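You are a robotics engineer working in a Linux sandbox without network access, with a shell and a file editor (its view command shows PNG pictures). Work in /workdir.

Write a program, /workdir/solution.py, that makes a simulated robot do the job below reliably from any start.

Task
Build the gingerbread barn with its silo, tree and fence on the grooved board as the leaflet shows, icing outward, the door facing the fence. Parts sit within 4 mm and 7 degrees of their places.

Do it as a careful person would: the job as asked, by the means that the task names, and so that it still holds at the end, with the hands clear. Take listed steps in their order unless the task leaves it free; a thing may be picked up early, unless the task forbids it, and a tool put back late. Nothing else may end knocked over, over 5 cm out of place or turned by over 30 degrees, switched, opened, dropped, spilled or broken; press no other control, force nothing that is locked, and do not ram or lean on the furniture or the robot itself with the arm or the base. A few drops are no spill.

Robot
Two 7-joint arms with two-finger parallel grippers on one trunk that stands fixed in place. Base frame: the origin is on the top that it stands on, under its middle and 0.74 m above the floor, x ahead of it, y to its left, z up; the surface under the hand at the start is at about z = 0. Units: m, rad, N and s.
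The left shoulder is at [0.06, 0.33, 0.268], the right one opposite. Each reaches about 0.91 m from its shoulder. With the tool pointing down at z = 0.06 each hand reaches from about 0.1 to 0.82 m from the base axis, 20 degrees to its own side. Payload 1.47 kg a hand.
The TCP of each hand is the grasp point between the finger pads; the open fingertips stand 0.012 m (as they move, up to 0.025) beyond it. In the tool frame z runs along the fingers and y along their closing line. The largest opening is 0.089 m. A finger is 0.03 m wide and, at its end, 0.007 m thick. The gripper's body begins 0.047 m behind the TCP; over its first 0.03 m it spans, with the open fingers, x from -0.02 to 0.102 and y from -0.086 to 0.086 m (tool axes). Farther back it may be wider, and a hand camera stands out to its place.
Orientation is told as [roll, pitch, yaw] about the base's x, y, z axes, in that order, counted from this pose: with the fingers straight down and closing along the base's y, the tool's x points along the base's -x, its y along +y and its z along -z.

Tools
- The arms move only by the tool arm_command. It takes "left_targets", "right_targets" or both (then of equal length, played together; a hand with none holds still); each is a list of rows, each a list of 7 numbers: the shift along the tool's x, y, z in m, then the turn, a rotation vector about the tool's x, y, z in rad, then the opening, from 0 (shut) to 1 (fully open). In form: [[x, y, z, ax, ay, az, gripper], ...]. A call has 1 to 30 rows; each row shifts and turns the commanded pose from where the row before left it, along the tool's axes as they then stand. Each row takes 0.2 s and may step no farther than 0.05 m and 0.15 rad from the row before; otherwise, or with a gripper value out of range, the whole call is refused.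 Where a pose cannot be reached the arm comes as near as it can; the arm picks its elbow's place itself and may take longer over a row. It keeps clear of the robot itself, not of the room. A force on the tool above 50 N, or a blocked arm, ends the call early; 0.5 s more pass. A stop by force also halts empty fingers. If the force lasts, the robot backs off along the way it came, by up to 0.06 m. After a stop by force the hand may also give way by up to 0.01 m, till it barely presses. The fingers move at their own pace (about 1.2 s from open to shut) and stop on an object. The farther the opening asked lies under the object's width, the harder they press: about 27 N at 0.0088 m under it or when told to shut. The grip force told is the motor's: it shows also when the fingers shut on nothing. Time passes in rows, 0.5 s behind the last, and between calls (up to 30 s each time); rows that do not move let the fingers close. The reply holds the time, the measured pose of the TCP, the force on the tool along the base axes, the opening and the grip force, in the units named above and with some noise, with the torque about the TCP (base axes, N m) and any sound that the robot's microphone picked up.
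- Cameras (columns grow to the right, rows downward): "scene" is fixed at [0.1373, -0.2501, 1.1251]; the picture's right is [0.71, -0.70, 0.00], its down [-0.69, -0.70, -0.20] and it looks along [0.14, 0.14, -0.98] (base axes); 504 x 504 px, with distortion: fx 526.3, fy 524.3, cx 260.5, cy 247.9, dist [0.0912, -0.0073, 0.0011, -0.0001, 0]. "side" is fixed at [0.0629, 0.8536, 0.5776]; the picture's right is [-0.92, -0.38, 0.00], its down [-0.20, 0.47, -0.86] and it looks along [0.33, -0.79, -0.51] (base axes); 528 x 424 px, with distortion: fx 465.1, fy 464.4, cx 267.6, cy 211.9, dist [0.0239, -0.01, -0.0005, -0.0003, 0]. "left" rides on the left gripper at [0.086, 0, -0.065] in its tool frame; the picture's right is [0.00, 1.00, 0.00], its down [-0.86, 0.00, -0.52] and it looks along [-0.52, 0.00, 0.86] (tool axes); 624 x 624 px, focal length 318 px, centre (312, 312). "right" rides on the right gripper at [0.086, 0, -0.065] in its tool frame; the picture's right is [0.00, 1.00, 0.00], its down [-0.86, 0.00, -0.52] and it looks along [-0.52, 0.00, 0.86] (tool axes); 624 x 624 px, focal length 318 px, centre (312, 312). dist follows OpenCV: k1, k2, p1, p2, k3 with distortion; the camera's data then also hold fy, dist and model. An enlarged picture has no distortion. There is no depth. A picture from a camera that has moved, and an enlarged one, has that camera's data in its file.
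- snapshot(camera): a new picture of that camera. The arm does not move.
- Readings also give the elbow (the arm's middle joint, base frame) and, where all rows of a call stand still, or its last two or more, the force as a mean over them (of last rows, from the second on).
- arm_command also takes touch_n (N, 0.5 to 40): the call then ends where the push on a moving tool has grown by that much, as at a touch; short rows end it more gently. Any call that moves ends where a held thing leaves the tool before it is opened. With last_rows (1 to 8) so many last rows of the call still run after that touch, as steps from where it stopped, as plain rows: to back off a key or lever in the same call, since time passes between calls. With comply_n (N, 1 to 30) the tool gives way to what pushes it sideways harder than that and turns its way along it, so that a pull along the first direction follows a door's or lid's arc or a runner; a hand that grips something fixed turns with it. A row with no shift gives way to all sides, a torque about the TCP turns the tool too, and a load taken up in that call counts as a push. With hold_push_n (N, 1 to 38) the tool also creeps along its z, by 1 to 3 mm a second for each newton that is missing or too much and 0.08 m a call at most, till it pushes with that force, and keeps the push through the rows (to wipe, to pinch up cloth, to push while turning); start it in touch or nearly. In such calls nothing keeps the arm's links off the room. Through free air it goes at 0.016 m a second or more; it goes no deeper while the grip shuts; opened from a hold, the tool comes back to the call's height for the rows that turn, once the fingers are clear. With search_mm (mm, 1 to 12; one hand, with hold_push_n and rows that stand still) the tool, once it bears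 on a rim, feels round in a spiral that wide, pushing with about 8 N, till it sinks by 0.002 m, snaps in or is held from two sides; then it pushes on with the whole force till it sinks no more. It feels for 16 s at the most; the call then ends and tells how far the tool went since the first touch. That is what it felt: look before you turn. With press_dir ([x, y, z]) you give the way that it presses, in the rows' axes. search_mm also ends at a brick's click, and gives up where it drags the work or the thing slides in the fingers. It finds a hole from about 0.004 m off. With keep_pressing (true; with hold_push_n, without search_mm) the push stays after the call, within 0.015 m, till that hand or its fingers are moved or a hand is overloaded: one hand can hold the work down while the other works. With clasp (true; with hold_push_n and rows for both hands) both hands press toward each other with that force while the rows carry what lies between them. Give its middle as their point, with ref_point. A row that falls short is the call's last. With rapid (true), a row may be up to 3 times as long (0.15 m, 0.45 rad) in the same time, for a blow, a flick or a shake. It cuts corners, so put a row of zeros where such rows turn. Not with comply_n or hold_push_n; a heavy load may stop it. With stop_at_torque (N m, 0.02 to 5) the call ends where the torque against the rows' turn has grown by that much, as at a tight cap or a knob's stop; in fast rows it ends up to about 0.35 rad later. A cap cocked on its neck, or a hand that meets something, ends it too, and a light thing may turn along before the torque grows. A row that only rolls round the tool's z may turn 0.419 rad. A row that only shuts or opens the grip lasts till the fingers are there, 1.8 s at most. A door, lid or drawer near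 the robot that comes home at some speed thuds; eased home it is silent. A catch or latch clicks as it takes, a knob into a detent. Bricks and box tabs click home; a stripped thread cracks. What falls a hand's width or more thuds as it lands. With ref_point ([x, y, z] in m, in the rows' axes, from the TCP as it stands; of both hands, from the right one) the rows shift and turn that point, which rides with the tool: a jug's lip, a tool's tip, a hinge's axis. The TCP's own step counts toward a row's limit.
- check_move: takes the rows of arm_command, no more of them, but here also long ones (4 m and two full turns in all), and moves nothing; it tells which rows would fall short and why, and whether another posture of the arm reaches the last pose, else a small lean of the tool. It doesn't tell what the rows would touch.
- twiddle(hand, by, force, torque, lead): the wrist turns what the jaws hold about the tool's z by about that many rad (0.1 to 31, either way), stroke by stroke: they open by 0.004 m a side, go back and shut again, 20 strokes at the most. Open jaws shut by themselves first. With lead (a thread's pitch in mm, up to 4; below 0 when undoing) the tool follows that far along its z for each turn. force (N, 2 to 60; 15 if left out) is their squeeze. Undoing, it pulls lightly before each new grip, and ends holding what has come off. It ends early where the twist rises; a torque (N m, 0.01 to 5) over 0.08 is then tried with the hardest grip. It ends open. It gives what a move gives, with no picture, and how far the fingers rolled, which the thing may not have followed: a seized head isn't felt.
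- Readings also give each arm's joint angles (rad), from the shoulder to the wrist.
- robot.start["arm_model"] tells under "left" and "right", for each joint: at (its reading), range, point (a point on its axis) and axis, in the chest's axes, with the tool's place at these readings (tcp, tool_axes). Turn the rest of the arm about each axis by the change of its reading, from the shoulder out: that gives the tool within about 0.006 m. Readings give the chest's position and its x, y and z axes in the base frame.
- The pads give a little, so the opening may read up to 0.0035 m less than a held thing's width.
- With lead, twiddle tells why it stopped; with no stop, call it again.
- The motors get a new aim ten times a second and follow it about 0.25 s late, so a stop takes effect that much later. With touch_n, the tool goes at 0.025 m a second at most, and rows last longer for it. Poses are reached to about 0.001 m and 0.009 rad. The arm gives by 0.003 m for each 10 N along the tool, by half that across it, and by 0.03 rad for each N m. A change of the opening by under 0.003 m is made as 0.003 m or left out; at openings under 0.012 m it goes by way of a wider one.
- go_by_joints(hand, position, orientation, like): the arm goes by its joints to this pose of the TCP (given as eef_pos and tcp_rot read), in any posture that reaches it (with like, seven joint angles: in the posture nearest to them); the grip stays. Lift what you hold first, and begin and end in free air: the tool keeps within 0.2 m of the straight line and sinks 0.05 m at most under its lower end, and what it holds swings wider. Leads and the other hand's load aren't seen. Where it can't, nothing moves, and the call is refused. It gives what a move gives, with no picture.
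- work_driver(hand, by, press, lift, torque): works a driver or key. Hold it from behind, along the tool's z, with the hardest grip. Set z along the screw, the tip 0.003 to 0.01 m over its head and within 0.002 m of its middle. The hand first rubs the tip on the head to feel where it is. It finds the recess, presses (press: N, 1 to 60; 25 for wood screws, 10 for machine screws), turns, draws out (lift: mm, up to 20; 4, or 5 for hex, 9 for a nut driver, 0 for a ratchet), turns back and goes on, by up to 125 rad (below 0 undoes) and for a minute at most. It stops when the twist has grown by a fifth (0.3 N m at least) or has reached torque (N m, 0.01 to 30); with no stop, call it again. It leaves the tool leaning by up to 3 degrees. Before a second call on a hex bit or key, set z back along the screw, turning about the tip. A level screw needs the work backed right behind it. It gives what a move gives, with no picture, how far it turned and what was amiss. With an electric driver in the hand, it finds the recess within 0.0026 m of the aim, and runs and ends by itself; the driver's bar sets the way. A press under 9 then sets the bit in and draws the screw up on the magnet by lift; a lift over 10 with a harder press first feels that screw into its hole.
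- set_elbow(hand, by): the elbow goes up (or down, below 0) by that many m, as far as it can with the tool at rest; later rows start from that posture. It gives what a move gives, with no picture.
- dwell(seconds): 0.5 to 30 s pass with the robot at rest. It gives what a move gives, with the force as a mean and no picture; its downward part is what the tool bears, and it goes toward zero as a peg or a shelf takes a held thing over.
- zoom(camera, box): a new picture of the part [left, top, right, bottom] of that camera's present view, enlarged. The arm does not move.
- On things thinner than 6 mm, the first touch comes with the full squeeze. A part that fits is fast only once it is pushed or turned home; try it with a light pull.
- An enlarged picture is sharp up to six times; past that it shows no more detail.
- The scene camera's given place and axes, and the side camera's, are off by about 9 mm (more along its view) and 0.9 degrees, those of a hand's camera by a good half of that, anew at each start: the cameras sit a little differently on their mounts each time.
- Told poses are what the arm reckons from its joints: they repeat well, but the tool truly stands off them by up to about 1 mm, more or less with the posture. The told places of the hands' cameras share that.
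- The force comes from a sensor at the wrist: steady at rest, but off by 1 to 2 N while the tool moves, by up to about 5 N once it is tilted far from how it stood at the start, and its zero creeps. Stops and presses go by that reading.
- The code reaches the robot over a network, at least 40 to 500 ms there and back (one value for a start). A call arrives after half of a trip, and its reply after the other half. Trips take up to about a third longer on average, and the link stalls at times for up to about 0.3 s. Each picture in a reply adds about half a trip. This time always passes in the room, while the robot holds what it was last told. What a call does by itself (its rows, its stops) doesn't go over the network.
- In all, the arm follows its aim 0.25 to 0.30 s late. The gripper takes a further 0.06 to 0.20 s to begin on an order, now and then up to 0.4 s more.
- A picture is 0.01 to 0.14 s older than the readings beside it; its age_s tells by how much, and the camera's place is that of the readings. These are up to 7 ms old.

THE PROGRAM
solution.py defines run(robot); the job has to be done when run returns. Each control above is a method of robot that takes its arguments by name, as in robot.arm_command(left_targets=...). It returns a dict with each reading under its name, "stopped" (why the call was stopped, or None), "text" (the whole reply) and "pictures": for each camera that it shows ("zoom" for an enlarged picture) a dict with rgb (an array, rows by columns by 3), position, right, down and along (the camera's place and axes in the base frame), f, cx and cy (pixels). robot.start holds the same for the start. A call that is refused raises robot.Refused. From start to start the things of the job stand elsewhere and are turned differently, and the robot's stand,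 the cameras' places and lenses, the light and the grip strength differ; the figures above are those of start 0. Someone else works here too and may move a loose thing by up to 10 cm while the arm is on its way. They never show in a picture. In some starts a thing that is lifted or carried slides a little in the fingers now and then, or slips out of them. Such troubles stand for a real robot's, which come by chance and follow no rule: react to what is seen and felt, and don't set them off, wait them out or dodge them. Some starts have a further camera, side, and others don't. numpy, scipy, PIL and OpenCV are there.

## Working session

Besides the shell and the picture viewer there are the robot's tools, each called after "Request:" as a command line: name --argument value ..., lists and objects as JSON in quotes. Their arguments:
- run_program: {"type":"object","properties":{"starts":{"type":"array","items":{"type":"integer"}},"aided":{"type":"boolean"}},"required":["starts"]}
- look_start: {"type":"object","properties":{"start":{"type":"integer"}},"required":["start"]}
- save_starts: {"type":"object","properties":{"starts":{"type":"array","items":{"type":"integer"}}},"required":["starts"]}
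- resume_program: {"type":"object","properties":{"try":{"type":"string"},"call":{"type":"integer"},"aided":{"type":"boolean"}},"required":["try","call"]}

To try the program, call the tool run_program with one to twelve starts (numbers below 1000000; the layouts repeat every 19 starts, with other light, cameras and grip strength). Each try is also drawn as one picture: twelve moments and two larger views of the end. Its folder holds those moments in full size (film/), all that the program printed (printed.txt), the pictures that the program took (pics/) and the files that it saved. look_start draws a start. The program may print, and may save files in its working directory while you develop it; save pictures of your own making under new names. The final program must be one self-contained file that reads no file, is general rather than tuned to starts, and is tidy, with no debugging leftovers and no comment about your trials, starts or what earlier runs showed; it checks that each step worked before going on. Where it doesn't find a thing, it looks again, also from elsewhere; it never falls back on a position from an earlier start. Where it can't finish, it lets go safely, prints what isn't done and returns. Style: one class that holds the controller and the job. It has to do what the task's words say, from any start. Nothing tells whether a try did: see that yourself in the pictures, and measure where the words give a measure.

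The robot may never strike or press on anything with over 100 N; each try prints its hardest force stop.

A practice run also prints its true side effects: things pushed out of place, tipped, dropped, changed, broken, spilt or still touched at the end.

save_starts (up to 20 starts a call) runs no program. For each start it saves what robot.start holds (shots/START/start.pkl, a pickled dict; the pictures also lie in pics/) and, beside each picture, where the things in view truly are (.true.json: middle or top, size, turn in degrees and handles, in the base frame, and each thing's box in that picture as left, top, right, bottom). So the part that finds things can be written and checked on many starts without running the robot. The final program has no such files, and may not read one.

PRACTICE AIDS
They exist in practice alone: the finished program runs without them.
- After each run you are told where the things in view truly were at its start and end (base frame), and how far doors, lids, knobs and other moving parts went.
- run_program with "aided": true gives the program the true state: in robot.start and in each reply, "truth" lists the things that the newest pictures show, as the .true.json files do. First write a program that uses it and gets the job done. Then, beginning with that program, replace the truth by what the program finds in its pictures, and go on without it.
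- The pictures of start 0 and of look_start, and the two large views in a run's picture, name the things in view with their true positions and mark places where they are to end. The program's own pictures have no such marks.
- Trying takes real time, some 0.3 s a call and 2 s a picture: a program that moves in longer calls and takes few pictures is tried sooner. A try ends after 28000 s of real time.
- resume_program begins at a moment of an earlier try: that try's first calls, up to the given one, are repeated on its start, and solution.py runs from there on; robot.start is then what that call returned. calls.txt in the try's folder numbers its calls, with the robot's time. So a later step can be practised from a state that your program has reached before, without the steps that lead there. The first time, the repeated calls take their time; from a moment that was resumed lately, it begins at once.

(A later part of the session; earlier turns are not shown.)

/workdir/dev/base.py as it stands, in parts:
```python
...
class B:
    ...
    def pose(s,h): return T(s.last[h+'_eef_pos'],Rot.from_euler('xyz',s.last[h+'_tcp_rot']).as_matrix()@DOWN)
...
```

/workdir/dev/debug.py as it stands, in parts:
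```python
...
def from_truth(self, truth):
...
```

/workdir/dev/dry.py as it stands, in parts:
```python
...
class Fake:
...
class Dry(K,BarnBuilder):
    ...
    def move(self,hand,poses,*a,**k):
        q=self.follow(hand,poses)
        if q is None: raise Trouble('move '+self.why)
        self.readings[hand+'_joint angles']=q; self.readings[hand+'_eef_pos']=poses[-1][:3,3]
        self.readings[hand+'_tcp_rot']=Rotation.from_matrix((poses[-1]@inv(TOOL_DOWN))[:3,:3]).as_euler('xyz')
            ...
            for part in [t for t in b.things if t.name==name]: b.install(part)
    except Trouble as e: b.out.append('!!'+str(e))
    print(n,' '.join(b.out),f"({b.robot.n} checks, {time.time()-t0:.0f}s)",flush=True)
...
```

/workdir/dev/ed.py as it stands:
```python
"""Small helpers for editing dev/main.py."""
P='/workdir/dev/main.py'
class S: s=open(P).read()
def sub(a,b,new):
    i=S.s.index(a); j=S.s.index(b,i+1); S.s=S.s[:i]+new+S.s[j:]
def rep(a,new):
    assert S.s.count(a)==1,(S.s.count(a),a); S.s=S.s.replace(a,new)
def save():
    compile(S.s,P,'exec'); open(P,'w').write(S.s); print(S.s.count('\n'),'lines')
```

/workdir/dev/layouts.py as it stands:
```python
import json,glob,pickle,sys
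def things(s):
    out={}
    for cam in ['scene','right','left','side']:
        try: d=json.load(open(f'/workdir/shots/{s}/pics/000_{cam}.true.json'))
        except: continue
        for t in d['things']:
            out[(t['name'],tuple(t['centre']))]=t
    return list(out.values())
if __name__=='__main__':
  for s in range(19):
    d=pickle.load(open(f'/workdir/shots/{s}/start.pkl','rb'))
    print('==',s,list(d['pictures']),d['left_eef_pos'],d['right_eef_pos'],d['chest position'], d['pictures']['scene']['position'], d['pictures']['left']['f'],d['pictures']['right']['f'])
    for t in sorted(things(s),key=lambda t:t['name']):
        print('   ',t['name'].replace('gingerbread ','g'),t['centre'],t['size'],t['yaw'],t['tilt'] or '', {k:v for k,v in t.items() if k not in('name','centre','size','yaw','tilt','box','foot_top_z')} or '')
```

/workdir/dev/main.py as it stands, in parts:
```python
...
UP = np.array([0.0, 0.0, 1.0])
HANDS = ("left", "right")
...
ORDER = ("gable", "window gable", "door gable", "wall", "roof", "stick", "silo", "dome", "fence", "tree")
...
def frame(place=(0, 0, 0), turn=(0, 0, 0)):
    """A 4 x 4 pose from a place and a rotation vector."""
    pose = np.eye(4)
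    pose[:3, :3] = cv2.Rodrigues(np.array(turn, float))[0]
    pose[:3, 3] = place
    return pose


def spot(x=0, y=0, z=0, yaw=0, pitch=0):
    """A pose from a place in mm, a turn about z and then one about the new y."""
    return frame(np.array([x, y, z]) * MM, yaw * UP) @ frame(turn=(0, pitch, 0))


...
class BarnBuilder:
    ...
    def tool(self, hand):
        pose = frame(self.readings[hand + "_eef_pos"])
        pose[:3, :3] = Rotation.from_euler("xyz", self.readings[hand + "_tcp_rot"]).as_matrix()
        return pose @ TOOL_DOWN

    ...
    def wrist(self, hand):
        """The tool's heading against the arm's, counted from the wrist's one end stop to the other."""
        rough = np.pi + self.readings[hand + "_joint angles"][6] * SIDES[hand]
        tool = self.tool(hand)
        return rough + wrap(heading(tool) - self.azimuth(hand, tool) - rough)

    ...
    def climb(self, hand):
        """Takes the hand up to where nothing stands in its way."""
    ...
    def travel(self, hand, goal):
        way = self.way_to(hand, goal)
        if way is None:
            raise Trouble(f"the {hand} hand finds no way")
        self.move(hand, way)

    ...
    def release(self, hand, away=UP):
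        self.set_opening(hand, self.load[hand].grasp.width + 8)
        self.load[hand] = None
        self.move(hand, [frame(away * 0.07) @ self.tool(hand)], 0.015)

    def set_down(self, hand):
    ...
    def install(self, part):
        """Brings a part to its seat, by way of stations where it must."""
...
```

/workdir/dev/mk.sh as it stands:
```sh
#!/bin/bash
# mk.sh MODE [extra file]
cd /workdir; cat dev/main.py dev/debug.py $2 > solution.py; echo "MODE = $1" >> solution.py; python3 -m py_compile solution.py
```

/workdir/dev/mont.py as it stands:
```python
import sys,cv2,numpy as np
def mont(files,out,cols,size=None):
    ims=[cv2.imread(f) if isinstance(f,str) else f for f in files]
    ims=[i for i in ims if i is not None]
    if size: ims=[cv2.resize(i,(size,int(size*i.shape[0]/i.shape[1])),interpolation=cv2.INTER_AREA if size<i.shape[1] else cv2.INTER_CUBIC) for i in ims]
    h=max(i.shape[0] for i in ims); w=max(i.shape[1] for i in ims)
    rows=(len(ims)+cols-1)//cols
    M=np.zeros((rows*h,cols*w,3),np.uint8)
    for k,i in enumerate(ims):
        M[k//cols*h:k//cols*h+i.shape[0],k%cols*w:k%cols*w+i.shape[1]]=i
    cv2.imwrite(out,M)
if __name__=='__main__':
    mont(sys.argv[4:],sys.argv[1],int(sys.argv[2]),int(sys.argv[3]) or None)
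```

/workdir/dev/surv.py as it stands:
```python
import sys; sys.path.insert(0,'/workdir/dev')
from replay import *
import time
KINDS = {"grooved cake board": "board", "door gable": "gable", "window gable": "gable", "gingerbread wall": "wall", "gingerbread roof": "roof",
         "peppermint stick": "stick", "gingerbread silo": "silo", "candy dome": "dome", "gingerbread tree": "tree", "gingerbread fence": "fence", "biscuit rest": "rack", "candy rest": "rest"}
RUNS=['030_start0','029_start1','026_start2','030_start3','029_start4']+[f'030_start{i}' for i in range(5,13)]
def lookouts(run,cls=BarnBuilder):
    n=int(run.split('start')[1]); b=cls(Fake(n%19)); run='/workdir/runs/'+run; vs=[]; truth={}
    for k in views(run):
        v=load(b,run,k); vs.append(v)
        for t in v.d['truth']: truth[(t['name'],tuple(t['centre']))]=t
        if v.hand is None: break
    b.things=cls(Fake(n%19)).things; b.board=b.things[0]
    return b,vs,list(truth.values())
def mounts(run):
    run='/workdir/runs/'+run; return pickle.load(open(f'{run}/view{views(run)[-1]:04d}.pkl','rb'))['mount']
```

```bash
cd /workdir; cat dev/debug.py; cat dev/p.sh dev/chk.py dev/show.py
```

```text
import pickle, time, traceback, sys
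np.set_printoptions(precision=2, suppress=True, linewidth=200)
KINDS = {"grooved cake board": "board", "door gable": "gable", "window gable": "gable", "gingerbread wall": "wall", "gingerbread roof": "roof",
         "peppermint stick": "stick", "gingerbread silo": "silo", "candy dome": "dome", "gingerbread tree": "tree", "gingerbread fence": "fence", "biscuit rest": "rack", "candy rest": "rest"}
LOG = []
QUIET = False


def log(*words):
    LOG.append(" ".join(map(str, words)))
    if len(LOG) % 10 == 0: flush()


def flush():
    open("log.txt", "w").write("\n".join(LOG) + "\n")


class Spy:
    def __init__(self, robot):
        self.r = robot; self.start = robot.start; self.Refused = robot.Refused; self.n = 0; self.seen = []; self.last = None
    def __getattr__(self, name):
        def call(**kw):
            self.n += 1
            r = getattr(self.r, name)(**kw)
            if r.get("pictures"): self.last = list(r["pictures"].values())[0]; self.seen = r.get("truth") or []
            extra = [l for l in r["text"].split("\n") if not l.startswith(("left_", "right_", "chest", "t:")) and "allow a turn" not in l and "every row" not in l and "times; it has" not in l and l.strip() and "as much as was asked" not in l]
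            if extra and name not in ("snapshot", "zoom"): log(f"   [{self.n} {name}]", " | ".join(extra)[:230])
            return r
        return call


class Debug(BarnBuilder):
    def note(self, *words):
        def f(w):
            if isinstance(w, (float, np.floating)): return f"{w:.4g}"
            if isinstance(w, np.ndarray): return str(w * 1000)
            if isinstance(w, tuple): return str(np.array(w) * 1000)
            return str(w)
        log(f"[{self.robot.n} t={self.readings['t']}]", *map(f, words))
    def send(self, hand, rows, **o):
        before = self.readings[hand + "_grasp_force"], self.opening(hand)
        r = super().send(hand, rows, **o)
        now = self.readings[hand + "_grasp_force"], self.opening(hand)
        if self.load[hand] is not None and rows[-1][6] == getattr(self, "_g", None) and (abs(now[0] - before[0]) > 2.5 or abs(now[1] - before[1]) > 0.9): log(f"[{self.robot.n}] GRIP CHANGED", before, now)
        self._g = rows[-1][6]
        q = self.readings[hand + '_joint angles']
        if abs(q[2]) > 0.6 and len(rows) > 8: log(f'[{self.robot.n}] swivel', hand, np.array(q), np.array(self.readings[hand + '_elbow']))
        return r
    def dump(self, v):
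        hand = v.hand
        state = [(t.name, t.kind, t.pose, t.held, bool(t.seat)) for t in self.things]
        pickle.dump(dict(pic={k: x for k, x in self.robot.last.items() if k != "rgb"}, pose=v.pose, tool=getattr(v, "tool", None), hand=hand, opening=hand and self.opening(hand), things=state, truth=self.robot.seen,
                         load=[i for i, t in enumerate(self.things) if hand and t is self.load[hand]], n=self.robot.n, mount=self.mount), open(f"view{self.robot.n:04d}.pkl", "wb"))
    def install(self, part):
        save_state(self, part.name)
        super().install(part)
    def survey(self):
        if self.calibrated: save_state(self, "survey")
        super().survey()
    def make_view(self, *a):
        v = super().make_view(*a)
        self.dump(v)
        return v
    def look(self, hand, *a, **k):
        v = super().look(hand, *a, **k)
        self.dump(v)
        p = self.load[hand]
        if p is not None and self.robot.seen:
            mine = apply(v.tool @ p.held, p.shape.middle)
            c = [t for t in self.robot.seen if KINDS.get(t["name"]) == p.kind]
            if c:
                t = min(c, key=lambda t: norm(t["centre"] - mine))
                log("      truth-in-hand", (t["centre"] - mine) @ v.tool[:3, :3] * 1000, "yaw", round(wrap(t["yaw"] * DEG - heading(v.tool @ p.held)) / DEG, 1), "tilt", t["tilt"], "open", round(self.opening(hand), 1))
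        return v


def from_truth(self, truth):
    def pose_of(t):
        kind = KINDS[t["name"]]
        z = 20 if kind == "stick" else t["foot_top_z"][0] / MM
        return spot(t["centre"][0] / MM, t["centre"][1] / MM, z, (t["yaw"] + (90 if kind == "rest" else 0)) * DEG)
    def add(name, kind, pose):
        if not any(u.kind == kind and u.pose is not None and norm(u.pose[:2, 3] - pose[:2, 3]) < 0.03 for u in self.things):
            t = [u for u in self.things if u.kind == kind and u.pose is None][0]; t.name, t.pose = name, pose
    for t in truth:
        kind = KINDS.get(t["name"])
        if kind:
            add(t["name"] if kind == "gable" else kind, kind, pose_of(t))
            continue
        a, b, c = t["size"]; yaw = t["yaw"] * DEG
        u, v = np.moveaxis((CELLS - t["centre"][:2]) @ [[np.cos(yaw), -np.sin(yaw)], [np.sin(yaw), np.cos(yaw)]], -1, 0)
        h = (abs(u) < a / 2 + 0.005) * (v < b / 2) * np.clip((v + b / 2) / (0.65 * b), 0, 1) * c if "leaflet" in t["name"] else (np.hypot(u, v) < a / 2 + 0.005) * c
        self.heights = np.maximum(self.heights, h)
    for t in list(self.things):
        for kind, base, z in (("stick", "rest", 20), ("wall", "rack", 6)):
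            if t.kind == kind: add(base, base, t.pose @ spot(z=-z))
    for t in self.things:
        if t.kind in HOLDERS: t.base = min([u for u in self.things if u.kind == HOLDERS[t.kind]], key=lambda u: norm(u.pose[:3, 3] - t.pose[:3, 3]))


class SurveyOnly(Debug):
    def build(self):
        self.survey()
        save_state(self, "end")


def save_state(self, name):
    state = {k: v for k, v in self.__dict__.items() if k not in ("robot", "hand_shapes")}
    state["start"] = {k: v for k, v in self.robot.start.items()}
    pickle.dump(state, open(f"state{self.robot.n:04d}_{name.replace(' ', '_')}.pkl", "wb"))


def run(robot, cls=None):
    spy = Spy(robot)
    b = None
    try:
        b = (cls or MODE)(spy)
        b.build()
    except Exception as e:
        log(traceback.format_exc())
        print("EXC", repr(e)[:100])
    log("cpu", time.process_time())
    flush()
    print("seated", sum(bool(t.seat) for t in b.things), "hops", sum("lowered" in l for l in LOG), "slides", sorted({(l.split()[3], l.split()[-1]) for l in LOG if "SLID" in l}))



class Resumed(Debug):
    """Goes on from a state that an earlier run saved."""
    def __init__(self, robot):
        state = pickle.load(open(RESUME, "rb"))
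        now = robot.start; robot.start = state.pop("start")
        super().__init__(robot)
        self.__dict__.update(state); self.readings.update(now)
        self.skip = "survey" not in RESUME
    def survey(self):
        if not self.skip: super().survey()
        self.skip = False
#!/bin/bash
# p.sh RUN [grep pattern] [width]
sed 's/  */ /g' /workdir/runs/$1/log.txt | cut -c1-${3:-150} | grep -E "${2:-.}"
"""Compares a survey's state with the truth of its layout."""
import sys; sys.path.insert(0,'/workdir/dev')
from surv import *
from layouts import things
def check(run):
    n=int(run.split('start')[1]); f=sorted(glob.glob(f'/workdir/runs/{run}/state*.pkl'))
    if not f: return print(run,'no state')
    st=pickle.load(open(f[0],'rb')); T=things(n%19); out=[]
    for th in st['things']:
        name={'rack':'wall','rest':'stick'}.get(th.kind,th.kind)
        t=min([t for t in T if KINDS.get(t['name'])==name],key=lambda t:norm(np.array(t['centre'][:2])-th.pose[:2,3]))
        per=360 if th.kind in('board','gable','wall') else 180
        dy=(t['yaw']-heading(th.pose)/DEG+per/2)%per-per/2
        out.append(f"{th.name[:4]} {norm(th.pose[:2,3]-t['centre'][:2])*1000:.0f}"+(f"/{dy:.0f}" if th.kind not in('dome','silo') and abs(dy)>1.5 else '')+(' WRONG' if th.kind=='gable' and th.name!=t['name'] else ''))
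    print(run,' '.join(out))
    return st
if __name__=='__main__':
    for r in sys.argv[1:]: check(r)
import sys; sys.path.insert(0,'/workdir/dev')
from replay import *
from mont import mont
run=sys.argv[1]; b=builder(int(run.split('start')[1])); ims=[]
overlay='-n' not in sys.argv
for n in [int(a) for a in sys.argv[2:] if a!='-n']:
    v=load(b,run,n); im=cv2.resize(v.raw[:,:,::-1],None,fx=1.25,fy=1.25,interpolation=cv2.INTER_CUBIC)
    for t in b.things:
        P=t.pose
        if any(b.things[i] is t for i in (v.d['load'] or [])): P=v.tool@t.held
        if P is not None and overlay: draw(b,v,t,P,im,up=1.25)
    cv2.putText(im,str(n),(5,25),0,0.8,(255,255,0),2); ims.append(im)
mont(ims,'/tmp/m.png',2 if len(ims)<=4 else 3,None if len(ims)<=4 else 560)
```

```bash
cd /workdir; sed -n 714,740p dev/main.py; sed -i "s/except Trouble as e: b.out.append('!!'+str(e))/except Trouble as e: b.out.append('!!'+str(e)+' '+'>'.join(f.name+str(f.lineno) for f in traceback.extract_tb(e.__traceback__)[1:]))/" dev/dry.py; python3 dev/dry.py 7 11 14 6
```

```text
        """Poses of a shape round about the places where the evidence for it is thickest."""
        cells = CELLS[norm(CELLS - MAST, axis=2) > (0.2 if shape.paint == "blue" else 0)]
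        places = np.vstack([np.c_[cells, np.full(len(cells), height)] for height in heights])
        hits = sum(np.maximum(self.pixel_values(view, image, places), -0.3) for view, image in zip(views, maps))
        places = places[hits >= min(0.4 * hits.max(), hits.max())]
        places = places[::1 + len(places) * len(attitudes) // 4000]
        return [frame(place) @ attitude @ frame(-shape.middle) for place in places for attitude in attitudes]

    def hunt(self, views, maps, shape, poses, sway):
        """Jiggles the likeliest of the poses toward more evidence; gives those that end with the most, the best first."""
        poses, seeds = [poses[i] for i in np.argsort(-self.gather(views, maps, shape, np.array(poses)))], []
        while poses and len(seeds) < 8:
            seeds.append(poses[0])
            poses = [pose for pose in poses if norm(pose[:3] - seeds[-1][:3], axis=0) @ (1, 1, 1, 25) > 1]
        seeds, random = np.array(seeds), np.random.default_rng(0)
        for scale in np.geomspace(1, 0.08, 16):
            steps = random.normal(size=(len(seeds), 24, 6)) * sway * scale
            steps[:, 0] = 0
            tries = np.array([[frame(middle + step[:3], step[3:]) @ frame(-middle) @ seed for step in row]
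                              for seed, middle, row in zip(seeds, seeds[:, :3] @ np.append(shape.middle, 1), steps)])
            scores = self.gather(views, maps, shape, tries.reshape(-1, 4, 4)).reshape(len(seeds), -1)
            seeds, best = tries[np.arange(len(seeds)), scores.argmax(1)], scores.max(1)
        self.note("hunted", best.max())
        return [seeds[i] for i in np.argsort(-best) if best[i] > max(0.05, 0.6 * best.max())]

    def clearest(self, views, maps, shape, pose, count):
        """The hands' views in which a shape at this pose shows best."""
7 cal6 cal6 wind:r/0.1 door:l/1.9@20 wall:r/2.5 wall:r/1.4@20 roof:l/2.2 !!move base install1293>release1225>move27 (41 checks, 1s)
11 cal6 cal6 wind:l/0.5 door:l/3.5@20 wall:l/3.6 !!move ik install1291>pick41>move27 (31 checks, 1s)
14 cal6 cal6 wind:r/0.2 door:l/0.2 wall:l/3.2 !!move ik install1291>pick41>move27 (29 checks, 1s)
6 cal6 cal6 wind:r/0.1 door:l/0.4 wall:l8/5.2@40 wall:r/1.5@20 roof:l/2.1 roof:r/4.4@28 stic:l/2.9 silo:r/1.5@15 dome:r/3.8@15 fenc:l/5.6@25 tree:r/2.4 (71 checks, 5s)
[-1.47 -0.53 -0.    1.38 -0.    1.67 -2.38] [ 1.46 -0.04  0.    1.95  0.    1.83  2.78] [-0.01 -0.28 -0.    1.68  0.    1.74  0.04]
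```

```bash
cd /workdir; cat dev/kin2.txt; cat > /tmp/d.py <<'E'
import re
src=open('/workdir/dev/dry.py').read().split("for n in map")[0]
exec(src)
n=int(sys.argv[1])
class D(Dry):
    def pick(self,hand,part,grasp):
        p=part.pose@grasp.pose
        print(part.name,hand,'take',p[:3,3],p[:3,2],'r',norm(p[:2,3]-self.shoulder[hand]),'q',np.array(self.readings[hand+'_joint angles']))
        self.travel(hand,p@spot(z=-80)); print('  q',np.array(self.readings[hand+'_joint angles']), self.wrist(hand))
        super().pick(hand,part,grasp); print('  q',np.array(self.readings[hand+'_joint angles']))
    def release(self,hand,away):
        print('release',self.tool(hand)[:3,3],self.tool(hand)[:3,2],away); super().release(hand,away)
b=D(Fake(n)); b.out=[]; b.looks=0
from_truth(b,things(n))
for t in b.things: t.read=True
for h in HANDS: b.climb(h)
for name in ORDER:
    for part in [t for t in b.things if t.name==name]: b.install(part)
E
python3 /tmp/d.py 11 2>&1 | tail -22;  python3 /tmp/d.py 7 2>&1 | tail -22
```

```text
    def linkage(self, hand, angles):
        """The tool's pose at these joint angles, with a point on each joint's axis and the axes."""
        model = self.robot.start["arm_model"][hand]
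        pose, points, axes = frame(self.robot.start["chest position"]), [], []
        for point, axis, turn in zip(np.array(model["point"]), np.array(model["axis"]), angles - model["at"]):
            points.append(apply(pose, point))
            axes.append(pose[:3, :3] @ axis)
            link = frame(turn=turn * axis)
            link[:3, 3] = point - link[:3, :3] @ point
            pose = pose @ link
        tool = frame(model["tcp"])
        tool[:3, :3] = np.transpose(model["tool_axes"])
        return pose @ tool, np.array(points), np.array(axes)

    def joints_for(self, hand, pose, angles):
        """Joint angles near the given ones that reach the pose well inside their ranges, or None."""
        low, high = np.transpose(self.robot.start["arm_model"][hand]["range"]) + [[0.06], [-0.06]]
        for _ in range(40):
            tool, points, axes = self.linkage(hand, angles)
            miss = np.r_[pose[:3, 3] - tool[:3, 3], 0.3 * turn_of(pose @ inv(tool))]
            if norm(miss) < 0.001:
                return angles
            levers = np.c_[np.cross(axes, tool[:3, 3] - points), 0.3 * axes].T
            for _ in range(2):
                step = levers.T @ np.linalg.solve(levers @ levers.T + 5e-4 * np.eye(6), miss)
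                levers = levers * ~((angles <= low) & (step < 0) | (angles >= high) & (step > 0))
            angles = np.clip(angles + step / max(1, 2 * np.abs(step).max()), low, high)
        return None

window gable left take [ 0.25 -0.12  0.08] [ 0.  0. -1.] r 0.48269452037494687 q [ 1.17 -0.04 -0.    1.5   0.    1.68 -0.78]
  q [ 1.17  0.12  0.    2.1   0.    0.92 -0.78] 2.3598012192583493
  q [ 1.17  0.22  0.    2.17  0.    0.76 -0.78]
release [0.3  0.2  0.08] [ 0.  0. -1.] [0. 0. 1.]
door gable left take [0.3  0.4  0.08] [ 0.04  0.34 -0.94] r 0.24554413896660093 q [ 0.07 -0.53  0.    1.95  0.    1.73  1.54]
  q [ 0.06 -0.84  0.07  2.94 -0.34  1.06  1.74] 4.436260674763112
  q [-0.03 -0.67 -0.01  3.03 -0.5   0.8   1.78]
release [0.21 0.18 0.09] [-0.05  0.34 -0.94] [0. 0. 1.]
wall left take [0.24 0.4  0.05] [ 0.  0. -1.] r 0.19795201438732568 q [-0.38 -0.53 -0.    1.95  0.    1.73 -2.05]
  q [-0.38 -1.   -0.    3.05 -0.    1.09 -2.05] 1.0883844460450334
Traceback (most recent call last):
  File "/tmp/d.py", line 18, in <module>
    for part in [t for t in b.things if t.name==name]: b.install(part)
                                                       ~~~~~~~~~^^^^^^
  File "<string>", line 1291, in install
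  File "/tmp/d.py", line 10, in pick
    super().pick(hand,part,grasp); print('  q',np.array(self.readings[hand+'_joint angles']))
    ~~~~~~~~~~~~^^^^^^^^^^^^^^^^^
  File "<string>", line 41, in pick
  File "<string>", line 27, in move
Trouble: move ik
  q [ 1.31  0.6  -0.    1.48  0.    1.06 -0.62] 3.765075050760946
  q [ 1.31  0.67 -0.    1.54  0.    0.93 -0.62]
release [0.24 0.03 0.06] [ 0.  0. -1.] [0. 0. 1.]
wall right take [ 0.32 -0.17  0.06] [ 0.  0. -1.] r 0.30718987613526594 q [ 0.54 -0.51 -0.    1.93 -0.    1.72  1.66]
  q [ 0.54 -0.44 -0.    2.73  0.    0.86  1.66] 1.4809243906576457
  q [ 0.54 -0.28 -0.    2.81  0.    0.61  1.66]
release [0.32 0.01 0.06] [ 0.  0. -1.] [0. 0. 1.]
roof left take [0.28 0.48 0.03] [ 0.  0. -1.] r 0.26504946708114696 q [-0.61 -0.53 -0.    1.94  0.    1.73  0.11]
  q [-0.61 -0.56 -0.    2.9   0.    0.8   0.11] 3.2514898125484892
  q [-0.61 -0.33 -0.    2.96  0.    0.51  0.11]
release [0.23 0.03 0.11] [ 0.63 -0.13 -0.77] [-0.63  0.13  0.77]
Traceback (most recent call last):
  File "/tmp/d.py", line 18, in <module>
    for part in [t for t in b.things if t.name==name]: b.install(part)
                                                       ~~~~~~~~~^^^^^^
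  File "<string>", line 1293, in install
  File "/tmp/d.py", line 12, in release
    print('release',self.tool(hand)[:3,3],self.tool(hand)[:3,2],away); super().release(hand,away)
                                                                       ~~~~~~~~~~~~~~~^^^^^^^^^^^
  File "<string>", line 1225, in release
  File "<string>", line 27, in move
Trouble: move base
```

```bash
cd /workdir; cat > /tmp/e.py <<'E'
import sys; sys.path.insert(0,'/workdir/dev')
from ed import *
rep("""        self.move(hand, [frame(away * 0.07) @ self.tool(hand)], 0.015)
""","""        clear = frame(away * 0.03) @ self.tool(hand)
        self.move(hand, [clear, frame(0.04 * UP) @ clear], 0.015)
""")
save()
E
python3 /tmp/e.py; python3 dev/dry.py 7; dev/mk.sh Debug
```

```text
1421 lines
7 cal6 cal6 wind:r/0.1 door:l/1.9@20 wall:r/2.5 wall:r/1.4@20 roof:l/2.2 roof:r/3.5@28 stic:l/3.1 silo:l/1.6 dome:r/2.2 fenc:r/5.7 tree:r/2.2 (65 checks, 5s)
[-1.47 -0.53 -0.    1.38 -0.    1.67 -2.26] [ 1.57 -0.04 -0.    1.95  0.    1.83  2.41] [ 0.07 -0.23 -0.    1.63  0.    1.73  0.19]
```

Request:
run_program --starts '[4,0,2,1]'

```text
start 4: the program ran to its end; ended at 1992 s after 1102 calls; force stops 0; side effects: none; picture: runs/034_start4/film.png
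truly, at the start (base frame, m): grooved cake board middle [0.291, 0.204, 0.01], turned 87.0 degrees; door gable middle [0.405, 0.432, 0.055], turned -96.0 degrees; window gable middle [0.286, -0.052, 0.055], turned -124.0 degrees; gingerbread wall middle [0.354, 0.437, 0.034], turned -96.0 degrees; gingerbread roof middle [0.276, 0.613, 0.012], turned -6.0 degrees; gingerbread wall middle [0.243, -0.023, 0.034], turned -124.0 degrees; gingerbread roof middle [0.366, -0.241, 0.012], turned 25.0 degrees; peppermint stick middle [0.393, 0.617, 0.02], turned -154.0 degrees; gingerbread silo middle [0.471, -0.077, 0.043], turned 55.0 degrees; candy dome middle [0.227, -0.263, 0.015], turned 147.0 degrees; gingerbread tree middle [0.199, 0.006, 0.044], turned -124.0 degrees; gingerbread fence middle [0.302, 0.442, 0.025], turned -96.0 degrees; gingerbread leaflet middle [0.609, 0.198, 0.133], turned -97.0 degrees; mixing bowl middle [0.585, -0.3, 0.058], turned -90.0 degrees; biscuit rest middle [0.243, -0.023, 0.009], turned -124.0 degrees; biscuit rest middle [0.354, 0.437, 0.009], turned -96.0 degrees
truly, at the end (base frame, m): grooved cake board middle [0.291, 0.204, 0.01], turned 87.0 degrees; door gable middle [0.312, 0.166, 0.057], turned 87.0 degrees; window gable middle [0.218, 0.171, 0.057], turned -93.0 degrees; gingerbread wall middle [0.262, 0.126, 0.036], turned -3.0 degrees; gingerbread roof middle [0.267, 0.204, 0.092], turned -93.0 degrees; gingerbread wall middle [0.267, 0.209, 0.036], turned 177.0 degrees; gingerbread roof middle [0.262, 0.133, 0.092], turned 87.0 degrees; peppermint stick middle [0.266, 0.168, 0.113], turned -93.0 degrees; gingerbread silo middle [0.249, 0.281, 0.051], turned 179.0 degrees; candy dome middle [0.25, 0.281, 0.102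], turned 104.0 degrees; gingerbread tree middle [0.336, 0.278, 0.046], turned -93.0 degrees; gingerbread fence middle [0.361, 0.162, 0.027], turned -93.0 degrees
Setback: the silo is not where it was.
Setback: no hand can take the silo to its place.
Setback: no hand can take the silo to its place.
Setback: no hand can take the silo to its place.
Setback: no hand can take the silo to its place.
Setback: no hand can take the silo to its place.
Setback: no hand can take the silo to its place.
Setback: no hand can take the silo to its place.
Not done: silo.
seated 10 hops 23 slides []

start 0: the program ran to its end; ended at 787 s after 470 calls; force stops 0; side effects: none; picture: runs/034_start0/film.png
truly, at the start (base frame, m): grooved cake board middle [0.315, 0.054, 0.01], turned -83.0 degrees; door gable middle [0.377, 0.279, 0.055], turned -94.0 degrees; window gable middle [0.317, -0.193, 0.055], turned -96.0 degrees; gingerbread wall middle [0.325, 0.282, 0.034], turned -94.0 degrees; gingerbread roof middle [0.103, 0.193, 0.012], turned -34.0 degrees; gingerbread wall middle [0.265, -0.187, 0.034], turned -96.0 degrees; gingerbread roof middle [0.378, -0.464, 0.012], turned -71.0 degrees; peppermint stick middle [0.353, 0.419, 0.02], turned 170.0 degrees; gingerbread silo middle [0.439, -0.202, 0.043], turned -44.0 degrees; candy dome middle [0.434, -0.113, 0.015], turned -171.0 degrees; gingerbread tree middle [0.214, -0.181, 0.044], turned -96.0 degrees; gingerbread fence middle [0.274, 0.286, 0.025], turned -94.0 degrees; gingerbread leaflet middle [0.614, 0.113, 0.133], turned -96.0 degrees; biscuit rest middle [0.265, -0.187, 0.009], turned -96.0 degrees; biscuit rest middle [0.325, 0.282, 0.009], turned -94.0 degrees; mixing bowl middle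 [0.585, -0.45, 0.058], turned -90.0 degrees
truly, at the end (base frame, m): grooved cake board middle [0.315, 0.054, 0.01], turned -83.0 degrees; door gable middle [0.287, 0.088, 0.057], turned -83.0 degrees; window gable middle [0.38, 0.101, 0.057], turned 98.0 degrees; gingerbread wall middle [0.328, 0.135, 0.036], turned -173.0 degrees; gingerbread roof middle [0.338, 0.059, 0.092], turned 98.0 degrees; gingerbread wall middle [0.34, 0.053, 0.036], turned 7.0 degrees; gingerbread roof middle [0.329, 0.13, 0.092], turned 98.0 degrees; peppermint stick middle [0.335, 0.095, 0.113], turned -82.0 degrees; gingerbread silo middle [0.37, -0.014, 0.051], turned -8.0 degrees; candy dome middle [0.37, -0.014, 0.102], turned -157.0 degrees; gingerbread tree middle [0.285, -0.026, 0.046], turned -83.0 degrees; gingerbread fence middle [0.238, 0.082, 0.027], turned 97.0 degrees
The barn is built.
seated 11 hops 18 slides []

start 2: the program ran to its end; ended at 1408 s after 844 calls; force stops 0; side effects: none; picture: runs/034_start2/film.png
truly, at the start (base frame, m): grooved cake board middle [0.228, -0.262, 0.01], turned 92.0 degrees; door gable middle [0.35, -0.072, 0.055], turned -87.0 degrees; window gable middle [0.275, -0.496, 0.055], turned -79.0 degrees; gingerbread wall middle [0.298, -0.075, 0.034], turned -87.0 degrees; gingerbread roof middle [0.428, 0.073, 0.012], turned -89.0 degrees; gingerbread wall middle [0.224, -0.506, 0.034], turned -79.0 degrees; gingerbread roof middle [-0.007, -0.501, 0.012], turned -162.0 degrees; peppermint stick middle [0.241, 0.062, 0.02], turned -177.0 degrees; gingerbread silo middle [-0.036, -0.274, 0.043], turned -50.0 degrees; candy dome middle [0.231, -0.684, 0.015], turned 15.0 degrees; gingerbread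 tree middle [0.172, -0.516, 0.044], turned -79.0 degrees; gingerbread fence middle [0.246, -0.077, 0.025], turned -87.0 degrees; gingerbread leaflet middle [0.508, -0.23, 0.133], turned -91.0 degrees; biscuit rest middle [0.298, -0.075, 0.009], turned -87.0 degrees; candy rest middle [0.241, 0.062, 0.01], turned -87.0 degrees; biscuit rest middle [0.224, -0.506, 0.009], turned -79.0 degrees
truly, at the end (base frame, m): grooved cake board middle [0.228, -0.262, 0.01], turned 92.0 degrees; door gable middle [0.35, -0.072, 0.055], turned -87.0 degrees; window gable middle [0.275, -0.497, 0.055], turned 101.0 degrees; gingerbread wall middle [0.298, -0.075, 0.034], turned -87.0 degrees; gingerbread roof middle [0.428, 0.073, 0.012], turned -89.0 degrees; gingerbread wall middle [0.224, -0.506, 0.034], turned -79.0 degrees; gingerbread roof middle [-0.007, -0.501, 0.012], turned -162.0 degrees; peppermint stick middle [0.241, 0.062, 0.02], turned -177.0 degrees; gingerbread silo middle [-0.036, -0.274, 0.043], turned -50.0 degrees; candy dome middle [0.231, -0.684, 0.015], turned 15.0 degrees; gingerbread tree middle [0.172, -0.516, 0.044], turned -79.0 degrees; gingerbread fence middle [0.246, -0.077, 0.025], turned -87.0 degrees
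Setback: no hand can take the window gable to its place.
Setback: no hand can take the window gable to its place.
Setback: no hand can take the window gable to its place.
Setback: no hand can take the window gable to its place.
Setback: no hand can take the window gable to its place.
Setback: no hand can take the window gable to its place.
Setback: no hand can take the window gable to its place.
Setback: no hand can take the window gable to its place.
Setback: no hand can take the window gable to its place.
Setback: no hand can take the window gable to its place.
Not done: window gable, door gable, wall, wall, roof, roof, stick, silo, dome, fence, tree.
seated 0 hops 1 slides []

start 1: the program ran to its end; ended at 902 s after 502 calls; force stops 0; side effects: none; picture: runs/034_start1/film.png
truly, at the start (base frame, m): grooved cake board middle [0.203, 0.157, 0.01], turned 86.0 degrees; door gable middle [0.395, 0.346, 0.055], turned -100.0 degrees; window gable middle [0.418, -0.079, 0.055], turned -114.0 degrees; gingerbread wall middle [0.344, 0.355, 0.034], turned -100.0 degrees; gingerbread roof middle [0.198, 0.504, 0.012], turned -140.0 degrees; gingerbread wall middle [0.371, -0.059, 0.034], turned -114.0 degrees; gingerbread roof middle [0.133, -0.126, 0.012], turned -164.0 degrees; peppermint stick middle [0.485, 0.44, 0.02], turned -174.0 degrees; gingerbread silo middle [0.392, -0.193, 0.043], turned 122.0 degrees; candy dome middle [0.21, -0.274, 0.015], turned 164.0 degrees; gingerbread tree middle [0.323, -0.038, 0.044], turned -114.0 degrees; gingerbread fence middle [0.293, 0.365, 0.025], turned -100.0 degrees; biscuit rest middle [0.344, 0.355, 0.009], turned -100.0 degrees; biscuit rest middle [0.371, -0.059, 0.009], turned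 -114.0 degrees; gingerbread leaflet middle [0.585, 0.146, 0.133], turned -92.0 degrees; candy rest middle [0.485, 0.44, 0.01], turned -84.0 degrees
truly, at the end (base frame, m): grooved cake board middle [0.203, 0.157, 0.01], turned 86.0 degrees; door gable middle [0.224, 0.118, 0.057], turned 86.0 degrees; window gable middle [0.13, 0.125, 0.057], turned -94.0 degrees; gingerbread wall middle [0.173, 0.08, 0.036], turned -4.0 degrees; gingerbread roof middle [0.178, 0.157, 0.092], turned 86.0 degrees; gingerbread wall middle [0.179, 0.162, 0.036], turned 176.0 degrees; gingerbread roof middle [0.174, 0.086, 0.092], turned -94.0 degrees; peppermint stick middle [0.175, 0.121, 0.113], turned -94.0 degrees; gingerbread silo middle [0.163, 0.234, 0.051], turned -165.0 degrees; candy dome middle [0.162, 0.234, 0.102], turned 131.0 degrees; gingerbread tree middle [0.249, 0.229, 0.046], turned -95.0 degrees; gingerbread fence middle [0.272, 0.114, 0.027], turned -94.0 degrees
The barn is built.
seated 11 hops 14 slides [('fence', '3'), ('roof', '3')]
```

```bash
cd /workdir; grep -n "plan silo" runs/034_start4/log.txt | head -2; dev/p.sh 034_start4 "silo|dome|TROUBLE|track|hunt" 170 | head -60
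```

```text
211:[372 t=650.4] plan silo right 0 1.725 15
230:[454 t=816.3] plan silo left 0 1.716 15
[41 t=72.7] hunted 3.94
[110 t=177.6] hunted 1.016
[110 t=177.6] hunted 0.9242
[110 t=177.6] hunted 0.2198
[134 t=234.4] hunted 2.848
[134 t=234.4] found dome 0.9227 [ 226.24 -262.66 -0.07] 64.99
[134 t=234.4] found dome 0.9353 [ 226.31 -262.65 -0.07] 67.91
[134 t=234.4] found dome 0.9181 [ 226.27 -262.65 -0.08] 34.83
[134 t=234.4] hunted 3.814
[134 t=234.4] hunted 2.511
[134 t=234.4] hunted 2.988
[134 t=234.4] found silo 0.4664 [470.89 -80.13 -0.19] 76.28
[134 t=234.4] found silo 0.3081 [473.19 -77.97 -0.01] 75.02
[134 t=234.4] found silo 0.4451 [471.91 -77.45 0.1 ] 158.9
[372 t=650.4] plan silo right 0 1.725 15
[375 t=656.0] refine silo 0.306 [ 0.86 -0.81 0.19] [-0.07 0.45 10.99]
[375 t=656.0] TROUBLE the silo is not where it was
[430 t=758.8] still there dome 0.9657
[430 t=758.8] hunted 2.897
[447 t=798.3] hunted 1.309
[447 t=798.3] tracked silo 3 [np.float64(0.63), np.float64(0.66), np.float64(0.62), np.float64(0.67), np.float64(0.61), np.float64(0.72), np.float64(0.62), np.float64(0.6
[447 t=798.3] icing silo 722.1 [369, 369, 560, 560]
[447 t=798.3] lies silo [471.29 -78.04 43.57] [ 1.34 -0.01 1000. ]
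[454 t=816.3] plan silo left 0 1.716 15
[457 t=821.0] refine silo 0.7388 [ 0.48 0.22 -0.71] [ 1.02 -1.07 152.67]
[461 t=828.2] gripped silo 36 5.7
[467 t=838.0] slide silo -1 53.11 [ 49215.87 110000. ] -0.04474
[467 t=838.0] in hand silo 0.7477 [-0.71 0.75 -0.09] [-1.69 -5.95 1.33]
[469 t=841.1] slide silo -1 50.78 [ 49561.36 110000. ] -0.04474
[469 t=841.1] in hand silo 0.757 [-0.69 0.74 -0.11] [-2.34 -5.71 1.4 ]
[470 t=845.7] lowered silo 0 True 9.917 [0. 0. 0.] [-0.66 0.72 9.92]
[472 t=847.0] slide silo 0 51.3 [ 51303.19 110000. ] -0.04474
[472 t=847.0] in hand silo 0.757 [-0.78 0.73 -0.08] [-1.82 -6.68 1.15]
[473 t=851.5] lowered silo 1 True 9.512 [-0.7 0.04 0. ] [-1.05 0.56 9.51]
[475 t=852.8] slide silo -1 49.41 [ 42360.46 110000. ] -0.04474
[475 t=852.8] in hand silo 0.7685 [-1.04 0.73 -0.05] [-1.75 -9.57 1.13]
[476 t=856.8] lowered silo 2 True 10.15 [ 0.7 -0.04 -0. ] [-0.53 0.45 10.15]
[478 t=858.0] slide silo -1 47.65 [ 40741.02 110000. ] -0.04474
[478 t=858.0] in hand silo 0.7477 [-1.16 0.73 -0.02] [ -1.68 -10.81 1.13]
[479 t=862.3] lowered silo 3 True 10.65 [-0.31 0.63 -0. ] [ 0.39 0.29 10.65]
[481 t=863.6] slide silo -1 45.03 [ 34096.27 110000. ] -0.04474
[481 t=863.6] in hand silo 0.7523 [-1.47 0.78 0.04] [ -2.2 -14.61 1.29]
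[483 t=865.7] slide silo -1 42.96 [ 31666.89 110000. ] -0.04474
[483 t=865.7] in hand silo 0.7477 [-1.5 0.77 0.06] [ -1.87 -14.97 1.27]
[484 t=869.9] lowered silo 4 True 10.39 [-0.39 -0.59 0. ] [-0.78 -0.38 10.39]
[486 t=871.1] slide silo -1 41.48 [ 26911.26 110000. ] -0.04474
[486 t=871.1] in hand silo 0.7664 [-1.6 0.78 0.07] [ -2. -16.07 1.13]
[488 t=873.2] slide silo -1 40.65 [ 24714.14 110000. ] -0.04474
[488 t=873.2] in hand silo 0.757 [-1.64 0.8 0.09] [ -1.88 -16.75 1.11]
[489 t=877.8] lowered silo 5 True 9.788 [ 0.39 0.59 -0. ] [-0.25 0.72 9.79]
[491 t=879.1] slide silo -1 37.92 [ 21514.93 110000. ] -0.04474
[491 t=879.1] in hand silo 0.757 [-1.84 0.83 0.13] [ -2.4 -18.87 1.27]
[493 t=881.2] slide silo -1 37.93 [ 18664.94 110000. ] -0.04474
[493 t=881.2] in hand silo 0.757 [-1.81 0.82 0.12] [ -2.82 -18.44 1.3 ]
[494 t=884.9] lowered silo 6 True 11.85 [ 0.31 -0.63 0. ] [ 0.46 -0.43 11.85]
[496 t=886.2] slide silo -1 36.77 [ 18811.45 110000. ] -0.04474
[496 t=886.2] in hand silo 0.7477 [-2.02 0.78 0.15] [ -2.43 -20.67 1.17]
[497 t=892.5] lowered silo 7 True 0.2655 [-1.01 0.67 -0. ] [-1.18 1.61 0.27]
[501 t=897.1] inspect silo 0.7115 [-1.06 0.68 -0.16] [-5.21 -0.38 1.98]
[505 t=906.1] plan dome left 0 4.44 15
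```

View /workdir/runs/034_start4/film.png

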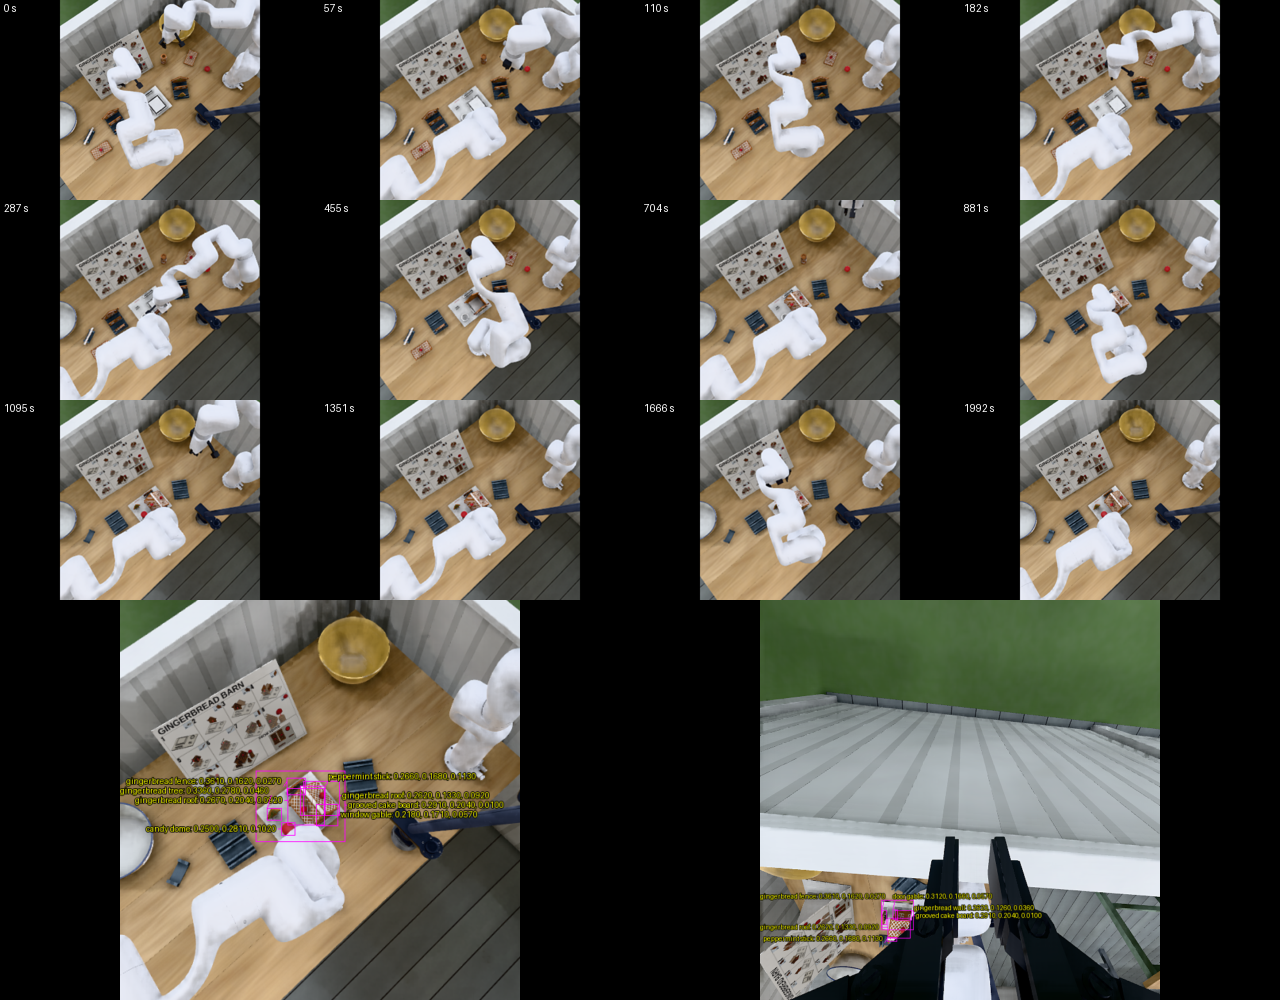

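```bash
cd /workdir; dev/p.sh 034_start4 "inspect|TROUBLE|track|lies|still" 150 | sed -n 12,62p; python3 dev/show.py runs/034_start4 375 457 469 501 -n
```

```text
[430 t=758.8] inspect roof 0.7851 [ 0.11 0.2 -0.11] [15.15 0.34 -4.64]
[430 t=758.8] inspect roof 0.6904 [ 0.23 -0.37 0.72] [3.55 0.69 0.22]
[430 t=758.8] still there tree 0.7764
[430 t=758.8] still there fence 0.6389
[430 t=758.8] still there dome 0.9657
[447 t=798.3] tracked silo 3 [np.float64(0.63), np.float64(0.66), np.float64(0.62), np.float64(0.67), np.float64(0.61), np.float64(0.72), np.float64(0
[447 t=798.3] lies silo [471.29 -78.04 43.57] [ 1.34 -0.01 1000. ]
[501 t=897.1] inspect silo 0.7115 [-1.06 0.68 -0.16] [-5.21 -0.38 1.98]
[524 t=937.5] inspect dome 0.913 [ 0.85 -0.87 -0.14] [ 1.32 -0.17 -0.82]
[547 t=974.6] inspect fence 0.9559 [-0.48 0.15 -0.39] [-0.06 -0.28 1.56]
[580 t=1025.0] inspect tree 0.9804 [-0.08 -1.31 0.11] [ -8.63 1.28 -31.74]
[596 t=1053.8] inspect stick 0.9162 [-0.56 1.26 2.15] [-4.15 -0.35 -2.31]
[596 t=1053.8] inspect tree 0.7985 [-0.22 -0.36 -0.12] [-1.04 1.27 -7.6 ]
[596 t=1053.8] inspect fence 0.8839 [-0.17 -0.03 0.2 ] [ 5.35 -1.52 1.15]
[596 t=1053.8] inspect dome 0.7034 [ 0.81 -0.99 0.47] [ 0.94 0.39 -1.41]
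[596 t=1053.8] inspect roof 0.7013 [0.62 0.39 0.14] [15.54 3.29 -6.96]
[596 t=1053.8] inspect roof 0.8538 [-0.09 -0.33 0.84] [ 1.81 -1.79 -0.14]
[596 t=1053.8] inspect silo 0.2424 [-0.02 0.77 -0.16] [16.34 -1.45 3.9 ]
[633 t=1115.4] still there board 0.5662
[633 t=1115.4] still there rack 0.7859
[633 t=1115.4] still there rack 0.8414
[633 t=1115.4] still there rest 0.9068
[651 t=1148.0] inspect stick 0.9312 [-0.56 1.12 1.94] [-4.7 -0.45 -0.87]
[651 t=1148.0] inspect tree 0.7678 [-0.25 -0.17 -0.03] [-0.08 0.09 -9.36]
[651 t=1148.0] inspect fence 0.8718 [-0.12 0.16 0.39] [ 6.82 -2.84 -1.35]
[651 t=1148.0] inspect dome 0.7966 [ 0.73 -1.15 0.69] [ 2.57 0.78 -0.1 ]
[651 t=1148.0] inspect roof 0.738 [0.7 0.42 0.19] [15.57 5.71 -6.69]
[651 t=1148.0] inspect roof 0.8154 [-0.16 -0.37 0.84] [ 3.35 -1.04 2.3 ]
[666 t=1180.5] tracked silo 3 [np.float64(0.05), np.float64(0.46), np.float64(0.48), np.float64(0.57), np.float64(0.49), np.float64(0.39), np.float64(
[666 t=1180.5] lies silo [249.42 281.91 60.3 ] [ 3.14 -0.01 -1000. ]
[666 t=1180.5] TROUBLE no hand can take the silo to its place
[703 t=1250.1] still there board 0.5985
[703 t=1250.1] still there rack 0.7817
[703 t=1250.1] still there rack 0.6952
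[703 t=1250.1] still there rest 0.8878
[721 t=1283.1] inspect stick 0.9683 [-0.61 1.27 2.07] [-5.77 -0.61 -2.47]
[721 t=1283.1] inspect tree 0.806 [-0.26 -0.3 0.02] [ 0.74 -1.42 -3.03]
[721 t=1283.1] inspect fence 0.859 [-0.02 0.04 0.23] [ 6.06 -4.25 1.87]
[721 t=1283.1] inspect dome 0.7708 [ 0.58 -1.27 1.04] [5.93 2. 1.24]
[721 t=1283.1] inspect roof 0.738 [0.74 0.44 0.21] [11.57 6.3 -6.74]
[721 t=1283.1] inspect roof 0.8582 [-0.19 -0.34 0.88] [ 1.75 -2.18 0.19]
[721 t=1283.1] still there silo 0.4415
[721 t=1283.1] TROUBLE no hand can take the silo to its place
[758 t=1351.2] still there board 0.6023
[758 t=1351.2] still there rack 0.8483
[758 t=1351.2] still there rack 0.824
[758 t=1351.2] still there rest 0.9003
[776 t=1384.0] inspect stick 0.9677 [-0.54 0.79 1.77] [-2.5 -0.66 -0.18]
[776 t=1384.0] inspect tree 0.7865 [-0.26 -0.37 -0.02] [ 1. -0.21 1.82]
[776 t=1384.0] inspect fence 0.9172 [-0.14 0.14 0.21] [10.68 -3.08 3.28]
[776 t=1384.0] inspect dome 0.7862 [ 0.79 -1.22 0.92] [6.85 3.16 2.39]
```

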